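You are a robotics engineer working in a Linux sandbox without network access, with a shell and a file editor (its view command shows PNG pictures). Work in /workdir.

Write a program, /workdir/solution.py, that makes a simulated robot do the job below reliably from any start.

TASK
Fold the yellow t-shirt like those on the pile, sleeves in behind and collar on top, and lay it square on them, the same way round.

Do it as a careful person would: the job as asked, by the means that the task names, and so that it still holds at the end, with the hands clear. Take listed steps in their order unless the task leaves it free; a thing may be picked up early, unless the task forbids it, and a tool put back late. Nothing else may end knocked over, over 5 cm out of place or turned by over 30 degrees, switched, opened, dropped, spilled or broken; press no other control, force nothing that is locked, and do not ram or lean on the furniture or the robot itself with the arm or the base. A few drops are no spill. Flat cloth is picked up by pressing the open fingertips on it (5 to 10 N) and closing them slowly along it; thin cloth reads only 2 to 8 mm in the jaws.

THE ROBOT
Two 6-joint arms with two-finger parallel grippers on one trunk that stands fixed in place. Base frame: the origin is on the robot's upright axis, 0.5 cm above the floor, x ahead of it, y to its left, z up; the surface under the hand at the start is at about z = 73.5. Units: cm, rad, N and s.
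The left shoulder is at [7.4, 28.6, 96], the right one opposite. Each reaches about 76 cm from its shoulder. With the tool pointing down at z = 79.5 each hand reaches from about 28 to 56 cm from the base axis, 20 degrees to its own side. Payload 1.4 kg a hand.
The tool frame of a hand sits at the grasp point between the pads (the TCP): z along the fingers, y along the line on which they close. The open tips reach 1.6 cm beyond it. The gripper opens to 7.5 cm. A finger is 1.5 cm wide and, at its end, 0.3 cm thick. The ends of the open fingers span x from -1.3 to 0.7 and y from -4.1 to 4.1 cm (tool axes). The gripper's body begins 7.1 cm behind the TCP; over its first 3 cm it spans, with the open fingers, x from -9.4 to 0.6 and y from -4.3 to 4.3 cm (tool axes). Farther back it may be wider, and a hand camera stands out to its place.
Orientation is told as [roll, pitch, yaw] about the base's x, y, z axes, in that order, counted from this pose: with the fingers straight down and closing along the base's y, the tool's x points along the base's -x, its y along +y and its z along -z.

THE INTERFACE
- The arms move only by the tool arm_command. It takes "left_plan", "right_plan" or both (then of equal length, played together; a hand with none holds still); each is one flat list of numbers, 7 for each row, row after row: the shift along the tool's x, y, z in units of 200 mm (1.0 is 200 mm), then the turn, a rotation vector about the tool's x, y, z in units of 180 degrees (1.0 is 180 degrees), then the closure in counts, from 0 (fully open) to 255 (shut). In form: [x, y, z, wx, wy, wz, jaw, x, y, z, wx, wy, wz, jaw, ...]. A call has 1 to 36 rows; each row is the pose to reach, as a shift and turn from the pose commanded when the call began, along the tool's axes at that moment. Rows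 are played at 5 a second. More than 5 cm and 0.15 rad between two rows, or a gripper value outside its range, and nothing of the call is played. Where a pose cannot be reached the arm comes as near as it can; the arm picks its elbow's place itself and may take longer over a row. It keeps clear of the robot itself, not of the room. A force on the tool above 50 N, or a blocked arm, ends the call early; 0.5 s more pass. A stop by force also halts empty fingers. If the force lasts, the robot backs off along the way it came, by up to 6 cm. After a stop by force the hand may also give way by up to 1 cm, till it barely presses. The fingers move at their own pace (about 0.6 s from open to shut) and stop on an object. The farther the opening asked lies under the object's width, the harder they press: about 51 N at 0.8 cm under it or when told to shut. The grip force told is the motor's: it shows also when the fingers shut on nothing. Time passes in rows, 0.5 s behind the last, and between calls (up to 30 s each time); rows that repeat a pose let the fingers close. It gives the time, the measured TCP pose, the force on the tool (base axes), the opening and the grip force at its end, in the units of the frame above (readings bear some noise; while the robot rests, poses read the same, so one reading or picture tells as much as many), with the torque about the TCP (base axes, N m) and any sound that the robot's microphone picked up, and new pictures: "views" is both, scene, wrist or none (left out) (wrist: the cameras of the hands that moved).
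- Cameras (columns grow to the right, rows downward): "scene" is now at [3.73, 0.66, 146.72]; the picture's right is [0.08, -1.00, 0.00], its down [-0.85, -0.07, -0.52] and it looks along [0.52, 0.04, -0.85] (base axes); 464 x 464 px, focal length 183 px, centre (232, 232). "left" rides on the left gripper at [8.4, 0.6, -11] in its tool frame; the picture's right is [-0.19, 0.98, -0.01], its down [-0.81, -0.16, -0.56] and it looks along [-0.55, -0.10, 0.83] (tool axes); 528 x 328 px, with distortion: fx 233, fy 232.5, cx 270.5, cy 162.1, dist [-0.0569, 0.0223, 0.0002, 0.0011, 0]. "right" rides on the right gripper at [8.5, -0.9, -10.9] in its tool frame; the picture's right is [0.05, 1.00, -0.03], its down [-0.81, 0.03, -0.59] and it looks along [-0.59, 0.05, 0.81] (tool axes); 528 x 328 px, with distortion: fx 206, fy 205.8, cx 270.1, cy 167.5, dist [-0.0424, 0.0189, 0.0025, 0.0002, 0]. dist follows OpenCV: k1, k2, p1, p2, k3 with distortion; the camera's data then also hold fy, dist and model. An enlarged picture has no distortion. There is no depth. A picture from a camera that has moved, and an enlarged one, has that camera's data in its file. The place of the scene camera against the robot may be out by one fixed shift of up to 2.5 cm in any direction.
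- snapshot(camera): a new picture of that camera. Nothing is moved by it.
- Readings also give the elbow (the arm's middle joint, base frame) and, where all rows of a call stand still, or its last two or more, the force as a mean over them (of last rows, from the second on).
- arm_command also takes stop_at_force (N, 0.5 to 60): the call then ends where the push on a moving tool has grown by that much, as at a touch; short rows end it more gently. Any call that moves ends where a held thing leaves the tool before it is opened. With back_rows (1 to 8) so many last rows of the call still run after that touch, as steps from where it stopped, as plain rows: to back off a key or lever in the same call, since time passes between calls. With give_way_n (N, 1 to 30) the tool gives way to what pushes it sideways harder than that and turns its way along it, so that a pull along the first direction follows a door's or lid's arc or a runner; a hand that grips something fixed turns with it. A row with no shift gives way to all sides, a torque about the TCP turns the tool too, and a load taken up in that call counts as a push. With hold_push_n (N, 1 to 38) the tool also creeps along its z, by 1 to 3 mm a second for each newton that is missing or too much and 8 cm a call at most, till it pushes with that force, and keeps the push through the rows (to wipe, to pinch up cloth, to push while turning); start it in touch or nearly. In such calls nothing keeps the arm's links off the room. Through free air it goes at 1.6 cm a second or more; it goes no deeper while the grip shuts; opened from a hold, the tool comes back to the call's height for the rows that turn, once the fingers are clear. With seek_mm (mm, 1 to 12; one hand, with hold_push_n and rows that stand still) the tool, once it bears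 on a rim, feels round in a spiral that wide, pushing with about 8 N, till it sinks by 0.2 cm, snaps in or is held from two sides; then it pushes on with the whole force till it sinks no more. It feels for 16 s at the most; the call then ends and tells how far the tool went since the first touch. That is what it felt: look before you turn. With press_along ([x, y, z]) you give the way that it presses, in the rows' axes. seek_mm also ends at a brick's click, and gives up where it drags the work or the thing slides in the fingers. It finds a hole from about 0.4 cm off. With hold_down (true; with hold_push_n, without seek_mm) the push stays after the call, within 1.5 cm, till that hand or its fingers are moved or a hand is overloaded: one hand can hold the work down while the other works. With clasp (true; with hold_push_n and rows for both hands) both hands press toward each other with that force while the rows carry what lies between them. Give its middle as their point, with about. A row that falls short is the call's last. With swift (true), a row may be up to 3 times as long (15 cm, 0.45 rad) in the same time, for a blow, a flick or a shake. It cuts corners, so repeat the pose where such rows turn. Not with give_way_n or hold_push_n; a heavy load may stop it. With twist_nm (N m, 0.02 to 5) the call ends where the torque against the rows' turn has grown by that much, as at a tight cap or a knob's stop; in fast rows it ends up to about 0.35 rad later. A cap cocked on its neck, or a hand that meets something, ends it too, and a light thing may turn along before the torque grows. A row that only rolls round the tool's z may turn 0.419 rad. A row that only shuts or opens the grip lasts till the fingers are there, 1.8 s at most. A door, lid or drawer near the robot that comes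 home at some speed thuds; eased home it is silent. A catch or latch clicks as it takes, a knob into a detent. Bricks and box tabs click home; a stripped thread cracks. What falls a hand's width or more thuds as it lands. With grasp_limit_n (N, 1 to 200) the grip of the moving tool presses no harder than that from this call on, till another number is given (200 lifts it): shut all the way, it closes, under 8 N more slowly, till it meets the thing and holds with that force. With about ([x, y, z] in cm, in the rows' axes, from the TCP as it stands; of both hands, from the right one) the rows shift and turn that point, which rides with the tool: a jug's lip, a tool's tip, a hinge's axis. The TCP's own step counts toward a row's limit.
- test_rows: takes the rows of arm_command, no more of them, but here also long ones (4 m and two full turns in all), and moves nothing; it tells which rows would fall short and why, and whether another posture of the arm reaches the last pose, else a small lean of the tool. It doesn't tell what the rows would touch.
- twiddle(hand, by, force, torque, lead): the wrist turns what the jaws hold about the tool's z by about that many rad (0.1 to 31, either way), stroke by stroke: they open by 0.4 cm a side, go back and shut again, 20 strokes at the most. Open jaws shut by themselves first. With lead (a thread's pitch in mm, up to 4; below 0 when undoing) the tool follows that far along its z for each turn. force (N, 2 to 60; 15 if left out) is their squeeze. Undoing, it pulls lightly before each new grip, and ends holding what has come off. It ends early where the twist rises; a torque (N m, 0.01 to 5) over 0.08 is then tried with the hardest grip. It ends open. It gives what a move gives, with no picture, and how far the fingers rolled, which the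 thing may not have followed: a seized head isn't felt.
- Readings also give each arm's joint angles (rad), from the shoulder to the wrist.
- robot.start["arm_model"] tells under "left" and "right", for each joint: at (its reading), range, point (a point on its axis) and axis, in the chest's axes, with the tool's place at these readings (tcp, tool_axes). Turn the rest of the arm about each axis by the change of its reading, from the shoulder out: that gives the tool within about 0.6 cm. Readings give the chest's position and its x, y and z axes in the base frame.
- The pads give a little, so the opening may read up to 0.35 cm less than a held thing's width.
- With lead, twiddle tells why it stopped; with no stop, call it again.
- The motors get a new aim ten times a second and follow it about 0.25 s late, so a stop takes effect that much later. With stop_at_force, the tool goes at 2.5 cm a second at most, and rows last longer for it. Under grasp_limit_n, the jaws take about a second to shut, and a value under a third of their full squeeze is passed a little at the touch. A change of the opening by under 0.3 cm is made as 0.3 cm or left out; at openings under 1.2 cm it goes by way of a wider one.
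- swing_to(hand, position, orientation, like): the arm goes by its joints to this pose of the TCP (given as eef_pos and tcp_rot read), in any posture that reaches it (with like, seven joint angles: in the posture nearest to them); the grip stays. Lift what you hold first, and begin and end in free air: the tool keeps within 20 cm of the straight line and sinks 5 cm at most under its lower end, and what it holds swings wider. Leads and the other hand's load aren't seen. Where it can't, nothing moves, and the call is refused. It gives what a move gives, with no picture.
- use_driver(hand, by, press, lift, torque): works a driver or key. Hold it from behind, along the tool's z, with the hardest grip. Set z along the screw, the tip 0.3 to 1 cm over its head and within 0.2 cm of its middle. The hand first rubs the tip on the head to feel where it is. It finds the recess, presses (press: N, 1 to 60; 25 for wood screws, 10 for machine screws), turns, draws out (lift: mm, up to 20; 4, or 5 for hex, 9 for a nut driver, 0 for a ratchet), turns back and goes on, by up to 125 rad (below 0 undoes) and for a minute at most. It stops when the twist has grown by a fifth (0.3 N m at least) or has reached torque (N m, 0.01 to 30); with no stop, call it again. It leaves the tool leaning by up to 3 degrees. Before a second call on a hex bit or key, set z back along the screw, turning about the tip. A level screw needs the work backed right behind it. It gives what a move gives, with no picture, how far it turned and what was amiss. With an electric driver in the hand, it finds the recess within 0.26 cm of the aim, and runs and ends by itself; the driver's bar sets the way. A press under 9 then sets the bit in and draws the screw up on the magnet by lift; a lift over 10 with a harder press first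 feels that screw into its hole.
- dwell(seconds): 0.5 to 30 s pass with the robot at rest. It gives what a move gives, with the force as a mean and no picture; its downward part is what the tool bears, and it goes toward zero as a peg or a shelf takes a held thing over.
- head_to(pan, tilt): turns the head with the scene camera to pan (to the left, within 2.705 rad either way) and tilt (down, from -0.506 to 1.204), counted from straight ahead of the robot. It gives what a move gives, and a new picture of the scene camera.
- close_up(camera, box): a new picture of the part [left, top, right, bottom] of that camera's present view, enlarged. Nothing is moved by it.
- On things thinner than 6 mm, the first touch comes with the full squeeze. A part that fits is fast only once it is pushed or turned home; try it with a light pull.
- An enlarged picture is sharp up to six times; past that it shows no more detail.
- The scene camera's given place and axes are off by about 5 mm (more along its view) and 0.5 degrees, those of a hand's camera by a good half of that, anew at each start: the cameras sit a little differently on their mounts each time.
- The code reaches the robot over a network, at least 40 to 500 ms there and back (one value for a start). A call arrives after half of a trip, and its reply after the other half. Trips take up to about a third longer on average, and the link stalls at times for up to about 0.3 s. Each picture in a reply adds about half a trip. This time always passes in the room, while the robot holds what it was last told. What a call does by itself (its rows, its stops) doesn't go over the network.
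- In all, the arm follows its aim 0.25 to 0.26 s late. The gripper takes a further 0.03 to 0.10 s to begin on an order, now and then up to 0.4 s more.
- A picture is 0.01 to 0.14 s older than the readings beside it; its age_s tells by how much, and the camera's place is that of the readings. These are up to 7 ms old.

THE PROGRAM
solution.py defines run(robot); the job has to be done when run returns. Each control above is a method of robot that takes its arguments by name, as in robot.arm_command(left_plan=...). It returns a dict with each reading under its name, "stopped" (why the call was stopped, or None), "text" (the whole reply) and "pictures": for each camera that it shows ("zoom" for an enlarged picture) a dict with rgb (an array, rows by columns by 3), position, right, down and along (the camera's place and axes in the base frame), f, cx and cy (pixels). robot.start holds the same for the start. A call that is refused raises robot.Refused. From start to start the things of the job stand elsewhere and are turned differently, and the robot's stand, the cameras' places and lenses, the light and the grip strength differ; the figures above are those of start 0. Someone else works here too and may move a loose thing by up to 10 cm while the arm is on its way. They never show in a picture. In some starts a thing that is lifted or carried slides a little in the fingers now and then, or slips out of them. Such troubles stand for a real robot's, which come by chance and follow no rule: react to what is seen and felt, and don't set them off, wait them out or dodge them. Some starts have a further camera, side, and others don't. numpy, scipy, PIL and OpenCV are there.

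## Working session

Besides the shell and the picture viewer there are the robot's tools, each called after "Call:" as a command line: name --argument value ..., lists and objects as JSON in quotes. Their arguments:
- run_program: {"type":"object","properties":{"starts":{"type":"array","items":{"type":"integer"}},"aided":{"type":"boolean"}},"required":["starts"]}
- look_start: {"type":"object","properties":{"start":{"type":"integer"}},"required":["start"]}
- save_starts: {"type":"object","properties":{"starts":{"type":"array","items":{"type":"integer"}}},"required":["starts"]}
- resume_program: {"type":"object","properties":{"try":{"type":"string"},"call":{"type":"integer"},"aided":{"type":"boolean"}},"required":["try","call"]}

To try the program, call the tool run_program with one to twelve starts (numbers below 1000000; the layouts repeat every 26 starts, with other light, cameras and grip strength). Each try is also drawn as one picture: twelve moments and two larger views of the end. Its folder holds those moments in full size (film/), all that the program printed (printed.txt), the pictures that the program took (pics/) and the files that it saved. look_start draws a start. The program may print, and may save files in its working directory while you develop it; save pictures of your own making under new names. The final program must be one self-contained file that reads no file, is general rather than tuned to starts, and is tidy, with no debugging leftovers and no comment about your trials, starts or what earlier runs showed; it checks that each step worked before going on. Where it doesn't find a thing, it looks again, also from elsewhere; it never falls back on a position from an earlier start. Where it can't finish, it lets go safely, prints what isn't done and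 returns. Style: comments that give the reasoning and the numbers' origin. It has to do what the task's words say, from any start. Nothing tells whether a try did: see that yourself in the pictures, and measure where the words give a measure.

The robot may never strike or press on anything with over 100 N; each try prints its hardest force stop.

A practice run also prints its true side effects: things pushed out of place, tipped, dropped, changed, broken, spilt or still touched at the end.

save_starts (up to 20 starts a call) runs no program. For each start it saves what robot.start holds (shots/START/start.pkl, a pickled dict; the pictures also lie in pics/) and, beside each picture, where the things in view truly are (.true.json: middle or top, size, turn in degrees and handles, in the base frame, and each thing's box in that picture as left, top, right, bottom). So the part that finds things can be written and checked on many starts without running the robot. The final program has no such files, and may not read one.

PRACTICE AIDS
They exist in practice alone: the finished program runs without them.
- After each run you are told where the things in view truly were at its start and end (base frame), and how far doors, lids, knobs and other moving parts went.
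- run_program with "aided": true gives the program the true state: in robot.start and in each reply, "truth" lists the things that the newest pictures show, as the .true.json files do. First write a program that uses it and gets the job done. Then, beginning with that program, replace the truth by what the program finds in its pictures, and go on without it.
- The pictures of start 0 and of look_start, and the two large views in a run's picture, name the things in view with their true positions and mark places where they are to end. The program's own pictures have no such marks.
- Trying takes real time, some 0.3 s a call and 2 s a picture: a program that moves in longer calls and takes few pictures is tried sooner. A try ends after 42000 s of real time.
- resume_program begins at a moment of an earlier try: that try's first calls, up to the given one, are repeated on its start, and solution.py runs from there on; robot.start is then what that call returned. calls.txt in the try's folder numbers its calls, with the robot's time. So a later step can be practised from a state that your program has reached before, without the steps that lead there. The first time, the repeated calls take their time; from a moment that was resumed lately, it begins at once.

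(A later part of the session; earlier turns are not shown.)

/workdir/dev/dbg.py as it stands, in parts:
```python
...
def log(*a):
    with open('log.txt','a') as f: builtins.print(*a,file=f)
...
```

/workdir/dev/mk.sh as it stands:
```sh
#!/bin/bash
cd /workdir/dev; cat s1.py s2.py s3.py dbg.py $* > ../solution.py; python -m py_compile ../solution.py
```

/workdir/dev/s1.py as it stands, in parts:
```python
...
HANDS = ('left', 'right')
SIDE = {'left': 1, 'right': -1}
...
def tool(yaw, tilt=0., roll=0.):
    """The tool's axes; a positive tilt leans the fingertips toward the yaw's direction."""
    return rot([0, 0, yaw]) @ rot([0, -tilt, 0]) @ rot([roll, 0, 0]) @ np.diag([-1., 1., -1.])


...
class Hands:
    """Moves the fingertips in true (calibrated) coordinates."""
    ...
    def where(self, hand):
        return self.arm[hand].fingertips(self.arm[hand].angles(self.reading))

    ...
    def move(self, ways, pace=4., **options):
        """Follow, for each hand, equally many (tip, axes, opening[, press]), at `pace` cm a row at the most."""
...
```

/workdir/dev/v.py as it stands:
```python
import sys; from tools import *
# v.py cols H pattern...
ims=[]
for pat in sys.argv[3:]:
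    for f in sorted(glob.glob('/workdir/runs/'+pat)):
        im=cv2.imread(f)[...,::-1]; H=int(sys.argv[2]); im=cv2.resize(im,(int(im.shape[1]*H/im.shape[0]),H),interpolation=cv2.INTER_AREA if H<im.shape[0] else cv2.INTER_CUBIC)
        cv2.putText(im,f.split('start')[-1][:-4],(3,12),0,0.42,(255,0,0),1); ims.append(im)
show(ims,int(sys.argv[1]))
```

View /workdir/dev/v.png

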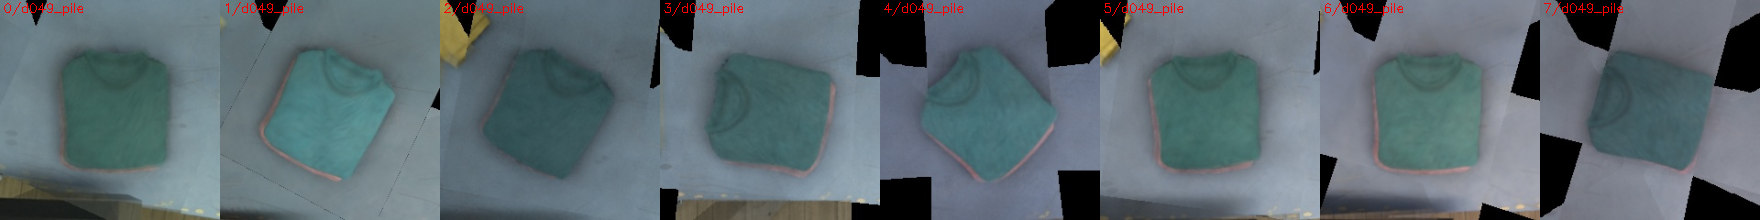

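```bash
cd /workdir/dev; cat > x1.py <<'EOF'
import re
def run(robot):
    H=Hands(robot)
    for x in (26,45,62):
        for yaw,tilt,roll in [(0,0,0),(0,0,-.2),(0,0,-.4),(-.5,.4,0),(-.8,.3,0),(-.8,.5,0),(-1.2,.35,0),(-1.2,.5,0),(-1.57,.3,0),(-1.57,.45,0),(.4,0,0),(.7,-.3,0),(1,-.5,0)]:
            P=lambda y:{h:[(np.array([x,y*SIDE[h],81.]),tool(yaw*SIDE[h],tilt,roll*SIDE[h]),1.5)] for h in HANDS}
            try:
                H.move(P(16),4.5); H.move(P(11),4.5); H.move(P(4),.7); m='ok'
            except Failed as e: m=re.findall(r'meet[^;]*|blocked[^;]*|joint \d[^;]*|take that',H.reading['text'])[:1]
            log(x,yaw,tilt,roll,'y %.1f'%((H.where('left')[0][1]-H.where('right')[0][1])/2),m)
            for h in HANDS:
                p,R=H.where(h)
                try: H.move({h:[(p+[1 if x<30 else 0,4*SIDE[h],0],R,1.5)]})
                except Failed: pass
            try: H.move({h:[(np.array([max(x,32),17*SIDE[h],82.]),H.where(h)[1],1.5)] for h in HANDS})
            except Failed: pass
EOF
./mk.sh x1.py
```

```text
(no output)
```

Call:
run_program --starts '[3]' --aided true

```text
start 3: the program ran to its end; ended at 327 s after 234 calls; force stops 0; side effects: none; picture: runs/015_start3/film.png
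truly, at the start (base frame, cm): yellow t-shirt middle [46.9, 0.1, 74.3], its own corners (two of the hem, then the upper outer ends) [[25.7, 14.1, 74.2], [27.3, -16.0, 74.3], [58.2, -22.3, 74.4], [55.8, 23.6, 74.4]], the middle of its top edge [64.9, 1.1, 74.2], 100% lying open; table bell middle [30.4, 43.4, 79.0], turned 31.0 degrees; folded teal t-shirt middle [33.7, -35.5, 77.0]; folded pink t-shirt middle [33.0, -36.0, 75.0]
truly, at the end (base frame, cm): yellow t-shirt middle [46.9, 0.1, 74.3], its own corners (two of the hem, then the upper outer ends) [[25.7, 14.1, 74.2], [27.3, -16.0, 74.2], [58.2, -22.3, 74.3], [55.8, 23.6, 74.3]], the middle of its top edge [64.9, 1.1, 74.2], 100% lying open; soap flakes packet middle [80.2, 31.8, 85.1], turned -55.0 degrees; folded teal t-shirt middle [33.7, -35.5, 77.0]; folded pink t-shirt middle [33.0, -36.0, 75.0]; round canister middle [75.7, -51.6, 79.1], turned -135.0 degrees; table bell middle [30.4, 43.4, 79.0], turned 31.0 degrees; starch packet middle [81.0, 57.3, 83.1], turned -78.0 degrees
```

```bash
cd /workdir/dev; cat ../runs/015_start3/log.txt | cut -c1-50 | paste - - -; python v.py 4 400 '015_start3/film/0[1258]*'
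```

```text
26 0 0 0 y 8.9 ['blocked (arm near the other arm)'	26 0 0 -0.2 y 5.2 ['blocked (arm near the other ar	26 0 0 -0.4 y 4.5 ok
26 -0.5 0.4 0 y 7.9 ['blocked (arm near the other 	26 -0.8 0.3 0 y 7.8 ['meet the other arm']	26 -0.8 0.5 0 y 5.6 ['blocked (arm near the other 
26 -1.2 0.35 0 y 6.8 ['meet the other arm']	26 -1.2 0.5 0 y 5.0 ok	26 -1.57 0.3 0 y 7.5 ['meet the other arm']
26 -1.57 0.45 0 y 5.2 ['blocked (arm near the othe	26 0.4 0 0 y 7.2 ['blocked (arm near the other arm	26 0.7 -0.3 0 y 4.6 ok
26 1 -0.5 0 y 4.7 ok	45 0 0 0 y 7.1 ['meet the other arm']	45 0 0 -0.2 y 4.1 ok
45 0 0 -0.4 y 4.0 ok	45 -0.5 0.4 0 y 6.1 ['blocked (arm near the other 	45 -0.8 0.3 0 y 6.7 ['blocked (arm near the other 
45 -0.8 0.5 0 y 5.1 ok	45 -1.2 0.35 0 y 6.7 ['meet the other arm']	45 -1.2 0.5 0 y 5.2 ok
45 -1.57 0.3 0 y 6.3 ['blocked (hand on the other 	45 -1.57 0.45 0 y 5.0 ok	45 0.4 0 0 y 5.4 ['meet the other arm']
45 0.7 -0.3 0 y 4.3 ok	45 1 -0.5 0 y 4.3 ok	62 0 0 0 y 4.3 ok
62 0 0 -0.2 y 4.4 ok	62 0 0 -0.4 y 4.3 ok	62 -0.5 0.4 0 y 4.4 ok
62 -0.8 0.3 0 y 4.9 ok	62 -0.8 0.5 0 y 4.4 ok	62 -1.2 0.35 0 y 5.0 ok
62 -1.2 0.5 0 y 4.6 ok	62 -1.57 0.3 0 y 5.2 ok	62 -1.57 0.45 0 y 4.2 ok
62 0.4 0 0 y 4.5 ok	62 0.7 -0.3 0 y 4.5 ok	62 1 -0.5 0 y 4.3 ok
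```

```bash
cd /workdir/dev; ls -la; cat mk.sh; cat s1.py
```

```text
total 1724
drwxr-xr-x 3 agent agent   4096 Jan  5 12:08 .
drwxr-xr-x 8 agent agent   4096 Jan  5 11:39 ..
-rw-r--r-- 1 agent agent 886812 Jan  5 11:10 cal.pkl
-rw-r--r-- 1 agent agent   3168 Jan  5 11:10 calib.py
-rw-r--r-- 1 agent agent   2138 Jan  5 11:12 calib2.py
-rw-r--r-- 1 agent agent    466 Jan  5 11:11 calib3.py
-rw-r--r-- 1 agent agent   1829 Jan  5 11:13 calib4.py
-rw-r--r-- 1 agent agent   3747 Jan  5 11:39 dbg.py
-rw-r--r-- 1 agent agent   2152 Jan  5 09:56 lib0.py
-rwxr-xr-x 1 agent agent    115 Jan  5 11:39 mk.sh
-rw-r--r-- 1 agent agent    886 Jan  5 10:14 mont.py
drwxr-xr-x 2 agent agent   4096 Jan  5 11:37 old
-rw-r--r-- 1 agent agent   8519 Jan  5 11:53 s1.py
-rw-r--r-- 1 agent agent  12392 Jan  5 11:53 s2.py
-rw-r--r-- 1 agent agent  11332 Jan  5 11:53 s3.py
-rw-r--r-- 1 agent agent    412 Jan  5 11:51 t.py
-rw-r--r-- 1 agent agent   1478 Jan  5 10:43 tools.py
-rw-r--r-- 1 agent agent 763782 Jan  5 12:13 v.png
-rw-r--r-- 1 agent agent    438 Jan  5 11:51 v.py
-rw-r--r-- 1 agent agent    925 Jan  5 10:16 vis0.py
-rw-r--r-- 1 agent agent    973 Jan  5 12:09 x1.py
#!/bin/bash
cd /workdir/dev; cat s1.py s2.py s3.py dbg.py $* > ../solution.py; python -m py_compile ../solution.py
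"""Fold the yellow t-shirt like those on the pile and lay it on them.

Lengths are in cm, angles in rad, forces in N.  Places on the shirt are (u, v):
u from the hem toward the collar, v to the left of that direction.
"""
import cv2
import numpy as np
from scipy import ndimage
from scipy.optimize import least_squares

HANDS = ('left', 'right')
SIDE = {'left': 1, 'right': -1}
UP = np.array([0., 0., 1.])
TIP = np.array([-.3, 0., 1.6])  # the middle between the fingertips, in the tool's axes
OPEN = 7.5


class Failed(Exception):
    """A step did not work and could not be made good."""


# ---------------------------------------------------------------- geometry

def rot(vector):
    return cv2.Rodrigues(np.asarray(vector, float))[0]


def rotvec(matrix):
    return cv2.Rodrigues(matrix)[0].ravel()


def wrap(angle):
    return (angle + np.pi) % (2 * np.pi) - np.pi


def tool(yaw, tilt=0., roll=0.):
    """The tool's axes; a positive tilt leans the fingertips toward the yaw's direction."""
    return rot([0, 0, yaw]) @ rot([0, -tilt, 0]) @ rot([roll, 0, 0]) @ np.diag([-1., 1., -1.])


def read_pose(reading, hand):
    roll, pitch, yaw = reading[hand + '_tcp_rot']
    return np.array(reading[hand + '_eef_pos'], float), tool(yaw, -pitch, roll)


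def steps(was, then, pace, turn_pace):
    """Even steps from one (place, axes, numbers...) of each hand to the next."""
    turns = {hand: rotvec(was[hand][1].T @ then[hand][1]) for hand in was}
    count = 1 + int(max(max(np.linalg.norm(then[hand][0] - was[hand][0]) / pace, np.linalg.norm(turns[hand]) / turn_pace)
                        for hand in was))
    for t in np.arange(1, count + 1) / count:
        yield {hand: tuple(a @ rot(turns[hand] * t) if np.ndim(a) == 2 else a + (b - a) * t
                           for a, b in zip(was[hand], then[hand])) for hand in was}


class Frame:
    """A level frame: its origin, and the direction of its u axis."""

    def __init__(self, origin, yaw):
        self.origin, self.yaw = np.array(origin, float), yaw
        self.axes = rot(UP * yaw)
        self.u, self.v = self.axes[:, 0], self.axes[:, 1]

    def at(self, u, v=0., z=0.):
        return self.origin + self.axes @ [u, v, z]

    def local(self, points):
        return (points - self.origin) @ self.axes

    def toward(self, other, part):
        return Frame(self.origin + part * (other.origin - self.origin), self.yaw + part * wrap(other.yaw - self.yaw))


# ---------------------------------------------------------------- the arms

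class Arm:
    """One arm's kinematics, with what calibration finds wrong in its readings."""

    STIFFNESS = 100. * np.array([80, 80, 80, 20, 10, 10])  # N cm/rad: a push's force over the joints' lag
    # Kept off the joints' stops; the elbow farther, as a straight arm cannot press or give way.
    MARGIN = np.array([.05, .05, .35, .06, .05, .06])

    def __init__(self, start, hand):
        model = start['arm_model'][hand]
        self.hand = hand
        self.real = [i for i, (low, high) in enumerate(model['range']) if high > low]
        self.home, self.range, points, axes = (np.array(model[key], float)[self.real]
                                               for key in ('at', 'range', 'point', 'axis'))
        chest, turn = np.array(start['chest position']), np.array(start['chest axes'])
        self.points = points @ turn + chest
        self.axes = axes @ turn / np.linalg.norm(axes, axis=1)[:, None]
        self.tcp = np.array(model['tcp']) @ turn + chest
        self.tool_axes = rot(rotvec((np.array(model['tool_axes']) @ turn).T @ tool(0))) @ tool(0)
        self.error = np.zeros(15)  # the joints' zeros (6), the base's shift (3), the camera's shift and turn (6)
        self.rest(start, start[hand + '_opening'])

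    def rest(self, reading, opening):
        """Go on from where the arm stands."""
        self.guess = self.angles(reading)
        self.aim = (*read_pose(reading, self.hand), opening)  # the last command, from which the rows count
        self.wish = (*self.fingertips(self.guess), opening, 0.)  # what that command was to bring about

    def angles(self, reading):
        return np.array(reading[self.hand + '_joint angles'])[self.real]

    def chain(self, angles):
        """The TCP, the tool's axes and the Jacobian at the fingertips."""
        turn, shift, points, axes = np.eye(3), np.zeros(3), [], []
        for point, axis, angle in zip(self.points, self.axes, angles - self.home):
            points.append(turn @ point + shift)
            axes.append(turn @ axis)
            turn = turn @ rot(axis * angle)
            shift = points[-1] - turn @ point
        tcp, turn, axes = turn @ self.tcp + shift, turn @ self.tool_axes, np.array(axes)
        return tcp, turn, np.hstack([np.cross(axes, tcp + turn @ TIP - points), axes]).T

    def fingertips(self, angles):
        """Where the fingertips truly are at these readings, and the tool's true axes."""
        tcp, turn, _ = self.chain(angles + self.error[:6])
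        return tcp + turn @ TIP + self.error[6:9], turn

    def solve(self, tip, turn, press=0.):
        """Joint readings that put the fingertips at `tip`, leaning the tool only as far as reach demands."""
        zero = self.error[:6]
        low = self.range[:, 0] - np.minimum(zero, 0) + self.MARGIN  # the stops bind readings and true angles alike
        high = self.range[:, 1] - np.maximum(zero, 0) - self.MARGIN
        weight = np.diag([1, 1, 1, 3, 3, 3])  # a lean of 1 rad weighs as much as a miss of 3 cm

        def miss(angles):
            at, now = self.fingertips(angles)
            return weight @ np.r_[at - tip, rotvec(now @ turn.T)]

        fit = least_squares(miss, np.clip(self.guess, low + .01, high - .01), lambda angles: weight @ self.chain(angles + zero)[2],
                            bounds=(low, high), xtol=1e-4, ftol=1e-3, gtol=1e-3, max_nfev=60)
        if np.linalg.norm(fit.fun[:3]) > 1.5:
            raise Failed(f'the {self.hand} hand cannot reach {np.round(tip)}')
        self.guess = fit.x
        return fit.x - press * fit.jac[2] / self.STIFFNESS  # soft joints press by being aimed past the touch

    def aim_for(self, wish):
        tip, turn, opening, press = self.wish = wish
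        return (*self.chain(self.solve(tip, turn, press))[:2], opening)


class Hands:
    """Moves the fingertips in true (calibrated) coordinates."""

    def __init__(self, robot):
        self.robot = robot
        self.reading = dict(robot.start)
        self.arm = {hand: Arm(robot.start, hand) for hand in HANDS}

    def where(self, hand):
        return self.arm[hand].fingertips(self.arm[hand].angles(self.reading))

    def gap(self, hand):
        return self.reading[hand + '_opening']

    def move(self, ways, pace=4., **options):
        """Follow, for each hand, equally many (tip, axes, opening[, press]), at `pace` cm a row at the most."""
        rows = {hand: [self.arm[hand].aim] for hand in ways}
        for stage in zip(*ways.values()):
            was = {hand: self.arm[hand].wish for hand in ways}
            for wishes in steps(was, {hand: (*wish, 0.)[:4] for hand, wish in zip(ways, stage)}, pace, .135):
                aims = {hand: self.arm[hand].aim_for(wishes[hand]) for hand in ways}
                for row in steps({hand: rows[hand][-1] for hand in ways}, aims, 4.95, .148):  # the limits of a row
                    for hand in ways:
                        rows[hand].append(row[hand])
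        for first in range(1, max(map(len, rows.values())), 36):
            self.play({hand: rows[hand][first:first + 36] for hand in ways}, options)

    def play(self, rows, options):
        plans = {}
        for hand in rows:
            origin, axes, _ = self.arm[hand].aim
            plans[hand + '_plan'] = [float(x) for tcp, turn, opening in rows[hand] for x in (
                *(tcp - origin) @ axes / 20, *rotvec(axes.T @ turn) / np.pi, np.clip(255 * (1 - opening / OPEN), 0, 255))]
        reply = self.robot.arm_command(**plans, **options)
        self.reading.update(reply)
        short = reply['stopped'] or ('out of reach' in reply['text'] and 'a pose was out of reach')
        for hand in rows:
            self.arm[hand].aim = rows[hand][-1]
        if short:
            for hand in rows:
                self.arm[hand].rest(reply, rows[hand][0][2])
            raise Failed(f'a move ended early: {short}')

    def look(self, hand):
        return View(self.robot.snapshot(camera=hand)['pictures'][hand], self.reading, self.arm[hand])
```

```bash
cd /workdir/dev; cat s2.py
```

```text
# ---------------------------------------------------------------- seeing

def largest(mask):
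    labels, count = ndimage.label(mask)
    return labels == 1 + np.bincount(labels.ravel(), minlength=2)[1:].argmax()


class View:
    """A picture of a hand's camera, with its pixels sorted by colour."""

    def __init__(self, picture, reading, arm):
        self.arm, self.angles = arm, arm.angles(reading)
        tcp, turn = read_pose(reading, arm.hand)
        self.mount = ((np.array(picture['position']) - tcp) @ turn,
                      turn.T @ np.array([picture[key] for key in ('right', 'down', 'along')]).T)
        self.lens = np.array([[picture['f'], 0, picture['cx'] - .5],
                              [0, picture.get('fy', picture['f']), picture['cy'] - .5], [0, 0, 1]])
        self.distortion = np.array(picture.get('dist', np.zeros(5)), float)
        self.rgb = np.asarray(picture['rgb'])
        gripper = self.gripper(reading[arm.hand + '_opening'])
        self.clear = ndimage.binary_erosion(~gripper, iterations=9, border_value=1)
        # Ratios of the channels do not mind shade, and the grey gripper gives the colour cast.
        logs = np.log(cv2.GaussianBlur(self.rgb.astype(np.float32), (0, 0), .8) + 4)
        red, yellow = (x - np.median(x[gripper]) for x in (logs[..., 0] - logs[..., 1], logs[..., 1] - logs[..., 2]))
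        core = largest((yellow > .3) & (red < .35) & self.clear)  # the shirt reads over 0.4, wood 0.2, the table below 0
        level = np.median(yellow[core]) if core.any() else 1.
        self.yellow = (yellow > .52 * level) & (red < .35)
        self.printed = (red > .35) & (red + yellow > .45)  # the red print on the chest
        self.teal = (yellow - red > .18) & (red < -.2) & (yellow < .15)
        self.pink = (red - yellow > .2) & ~self.printed
        self.shade = logs[..., 1]

    def gripper(self, opening):
        """The pixels of the fingers and the gripper's body, from their stated measures."""
        finger = [(x, opening / 2 + y, z) for z, xs, ys in ((1.8, (-1.5, .9), (0, .5)), (-7.1, (-9.4, .9), (-.2, 2.6)))
                  for x in xs for y in ys]
        body = [(x, y, z) for x in (-9.4, .6) for y in (-6, 6) for z in (-6.4, -10)]
        mask = np.zeros(self.rgb.shape[:2], np.uint8)
        for corners in (np.array(finger), np.array(finger) * [1, -1, 1], np.array(body)):
            pixels, seen = self.pixels((corners - self.mount[0]) @ self.mount[1])
            cv2.fillConvexPoly(mask, cv2.convexHull(np.int32(pixels[seen])), 1)
        return mask > 0

    def pixels(self, points):
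        """Pixels of points given in the camera's axes, and which of them the lens model covers."""
        depth = np.maximum(points[..., 2], 1e-3)
        x, y = (np.clip(points[..., i] / depth, -3, 3) for i in (0, 1))
        r = x * x + y * y
        k1, k2, p1, p2, k3 = self.distortion
        gain = 1 + r * (k1 + r * (k2 + r * k3))
        bent = np.stack([x * gain + 2 * p1 * x * y + p2 * (r + 2 * x * x),
                         y * gain + 2 * p2 * x * y + p1 * (r + 2 * y * y)], -1)
        return bent @ self.lens[:2, :2] + self.lens[:2, 2], r < 3.5

    def rays(self, pixels):
        flat = cv2.undistortPoints(np.float64(pixels).reshape(-1, 1, 2), self.lens, self.distortion)[:, 0]
        return np.c_[flat, np.ones(len(flat))]

    def camera(self, error=None):
        """The camera's true place and axes."""
        error = self.arm.error if error is None else error
        tcp, turn, _ = self.arm.chain(self.angles + error[:6])
        return tcp + error[6:9] + turn @ (self.mount[0] + error[9:12]), turn @ rot(error[12:]) @ self.mount[1]

    def sample(self, layer, points):
        """What a layer of this picture shows at a grid of points; 0 outside the picture."""
        place, axes = self.camera()
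        pixels, seen = self.pixels((points - place) @ axes)
        pixels[~seen] = -9
        return cv2.remap(np.float32(layer), np.float32(pixels), None, cv2.INTER_LINEAR)

    def outline(self):
        """Rays to the shirt's edge, as far as the picture shows it."""
        shirt = largest(ndimage.binary_opening((self.yellow | self.printed) & self.clear, iterations=2))
        if shirt.sum() < 2000:
            return np.zeros((0, 3))
        edge = max(cv2.findContours(np.uint8(shirt), cv2.RETR_EXTERNAL, cv2.CHAIN_APPROX_NONE)[0], key=len)[::4, 0]
        edge = edge[ndimage.binary_erosion(self.clear, iterations=3)[edge[:, 1], edge[:, 0]]]
        return self.rays(edge) if len(edge) else np.zeros((0, 3))


def on_level(camera, rays, height):
    """Where a camera's rays meet a level plane, and at what depth."""
    rays = rays @ camera[1].T
    depth = (height - camera[0][2]) / np.minimum(rays[:, 2], -.1)
    return camera[0] + rays * depth[:, None], depth


class Cut:
    """The outline of a t-shirt that lies flat."""

    # Half of it, as measured in a picture from above: hem corner, armpit, the cuff's two ends, top of the armhole,
    # foot, tip and dip of the collar.  Calibration fits its size and every corner anew.
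    HALF = np.array([(0, 15.2), (23.3, 15.3), (21.9, 19), (30.5, 24.3), (35.7, 15.5), (39.1, 6.9), (40.4, 5.2), (39.3, 2.3)])

    def __init__(self, half=HALF):
        self.half = half
        self.corners = np.r_[half, half[::-1] * [1, -1]]
        self.length, self.side = half[-1, 0], half[:2, 1].mean()

    def outside(self, points):
        """How far points (u, v) lie outside the outline; negative inside."""
        edges = np.roll(self.corners, -1, 0) - self.corners
        off = points[:, None, :2] - self.corners
        off -= np.clip((off * edges).sum(2) / (edges * edges).sum(1), 0, 1)[..., None] * edges
        nearest = (off * off).sum(2).argmin(1)
        off, edge = off[np.arange(len(points)), nearest], edges[nearest]
        return np.hypot(*off.T) * np.sign(edge[:, 0] * off[:, 1] - edge[:, 1] * off[:, 0])

    def place(self, points, yaws, guess=None):
        """The frame (origin mid-hem) in which this outline best fits the edge points, tried from several yaws."""
        fits = []
        for yaw in yaws:
            frame = guess or Frame(Frame(np.percentile(points, (10, 90), axis=0).mean(0), yaw).at(-self.length / 2), yaw)
            for reach in (8, 8, 4, 4, 2, 2, 1, 1, .5, .5):
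                local = frame.local(points)
                miss = self.outside(local)
                du, dv = ((self.outside(local + step) - miss) / .01 for step in np.eye(3)[:2] * .01)
                trust = (1 + (miss / reach) ** 2) ** -.5 * (np.hypot(du, dv) < 1.1)
                slope = np.c_[du, dv, dv * local[:, 0] - du * local[:, 1]]
                u, v, turn = np.linalg.lstsq(slope * trust[:, None], miss * trust, rcond=None)[0]
                frame = Frame(frame.at(u, v), frame.yaw + turn)
            fits.append((np.minimum(np.abs(self.outside(frame.local(points))), 4).mean(), frame))
        return min(fits, key=lambda fit: fit[0])[1]


def adjust(views, height):
    """Fit both arms' errors and the flat shirt's place, height and cut to its outline in all the views.

    The readings come from the motors and can be 10 degrees and 3 cm out; one shirt seen from many postures shows by
    how much.  Returns the shirt's frame, its cut, and each view's median miss in pixels.
    """
    # What each unknown may be expected to be out by.  The wrist's joints are the loose ones; every view has some play.
    arm_spread = np.r_[[.02] * 3, .1, .06, .06, [2.5] * 3, [.25] * 3, [.005] * 3, 1.]
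    shirt_spread = np.r_[20, 20, 1.5, .5, .05, [.3] * Cut.HALF.size]
    spread = np.r_[arm_spread, arm_spread, shirt_spread, [.005] * (6 * len(views))]
    shirt_part = 2 * len(arm_spread) + np.arange(len(shirt_spread))
    outlines = [view.outline() for view in views]
    rough = np.concatenate([on_level(view.camera(), rays, height)[0] for view, rays in zip(views, outlines)])
    first = Cut().place(rough[::5], np.arange(0, 2 * np.pi, np.pi / 6))

    def shirt_of(x):
        return Frame(first.origin + x[:3], first.yaw + x[3]), Cut((Cut.HALF + x[5:].reshape(-1, 2)) * (1 + x[4]))

    def misses(view, rays, x):
        frame, cut = shirt_of(x[16:-6])
        points, depth = on_level(view.camera(x[:15] + np.r_[x[-6:], np.zeros(9)]), rays, frame.origin[2])
        return cut.outside(frame.local(points)) * view.lens[0, 0] / depth + x[15]  # x[15]: blur shifts the edge

    scaled = np.zeros(len(spread))
    for reach in (30, 20, 12, 8, 5, 3, 2, 1.5, 1, 1):  # pixels; what misses by more counts ever less
        normal, pull, left = 2 * np.eye(len(spread)), 2 * scaled, []
        for i, (view, rays) in enumerate(zip(views, outlines)):
            own = np.r_[16 * HANDS.index(view.arm.hand) + np.arange(16), shirt_part, shirt_part[-1] + 1 + 6 * i + np.arange(6)]
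            x = (scaled * spread)[own]
            miss = misses(view, rays, x)
            slope = np.array([misses(view, rays, x + step) - miss for step in np.diag(spread[own] * 1e-5)]) / 1e-5
            trust = (np.abs(slope).max(0) < 1e3) / (1 + (miss / reach) ** 2)
            normal[np.ix_(own, own)] += slope * trust @ slope.T
            pull[own] += slope * trust @ miss
            left.append(np.median(np.abs(miss)))
        scaled -= np.linalg.solve(normal, pull)
    found = scaled * spread
    for view in views:
        view.arm.error = found[16 * HANDS.index(view.arm.hand):][:15]
    return *shirt_of(found[shirt_part]), np.array(left)


class Plan:
    """A level plane as several views show it, square by square."""

    CELL = .15

    def __init__(self, views, middle, half):
        steps = np.arange(half, -half, -self.CELL)
        self.views = views
        self.points = middle + np.dstack([*np.meshgrid(steps, steps, indexing='ij'), np.zeros((len(steps),) * 2)])
        self.clear = [view.sample(view.clear, self.points) > .99 for view in views]
        self.seen = np.any(self.clear, axis=0)

    def share(self, layer):
        """The mean of a layer over the views that show each square."""
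        total = sum(view.sample(layer(view), self.points) * clear for view, clear in zip(self.views, self.clear))
        return total / np.maximum(np.sum(self.clear, axis=0), 1)

    def patch(self, layer, share=.7):
        """The largest patch on which the views agree; what stands above the plane falls elsewhere in each view."""
        return ndimage.binary_fill_holes(largest(ndimage.binary_opening(self.share(layer) > share, iterations=2)))

    def edge(self, patch):
        return self.points[patch & ~ndimage.binary_erosion(patch) & ndimage.binary_erosion(self.seen, iterations=3)]


class Block:
    """The rectangle of a folded garment: its frame (origin in the middle), length and width."""

    def __init__(self, plan, patch, yaw):
        points = plan.points[patch]
        if len(points) * plan.CELL ** 2 < 100:
            raise Failed('the garment is not in view')
        # Of the turns near the expected one, the right one makes the patch's profiles sharpest.
        def sharpness(turn):
            local = Frame(points.mean(0), turn).local(points[::3])
            return sum(np.square(np.histogram(local[:, i], np.arange(-40, 40, .47))[0], dtype=float).sum() for i in (0, 1))

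        self.frame = Frame(points.mean(0), max(yaw + np.arange(-.6, .6, .013), key=sharpness))
        for _ in range(2):
            self.points = self.frame.local(points)
            sides = [self.border(1, sign) for sign in (-1, 1)]
            self.frame = Frame(self.frame.origin, self.frame.yaw + np.mean([np.polyfit(*side, 1)[0] for side in sides]))
        self.points = self.frame.local(points)
        ends = np.array([[np.median(self.border(axis, sign)[1]) for sign in (-1, 1)] for axis in (0, 1)])
        self.frame = Frame(self.frame.at(*ends.mean(1)), self.frame.yaw)
        self.points = self.frame.local(points)
        self.length, self.width = ends[:, 1] - ends[:, 0] + plan.CELL

    def reach(self, axis, sign, across):
        """How far the patch goes along an axis (0: u, 1: v), one way, at a place on the other axis."""
        off = np.abs(self.points[:, 1 - axis] - across)
        return sign * (sign * self.points[off < off.min() + .3, axis]).max()

    def border(self, axis, sign):
        places = np.linspace(*np.percentile(self.points[:, 1 - axis], (10, 90)), 15)
        return places, np.array([self.reach(axis, sign, across) for across in places])
```

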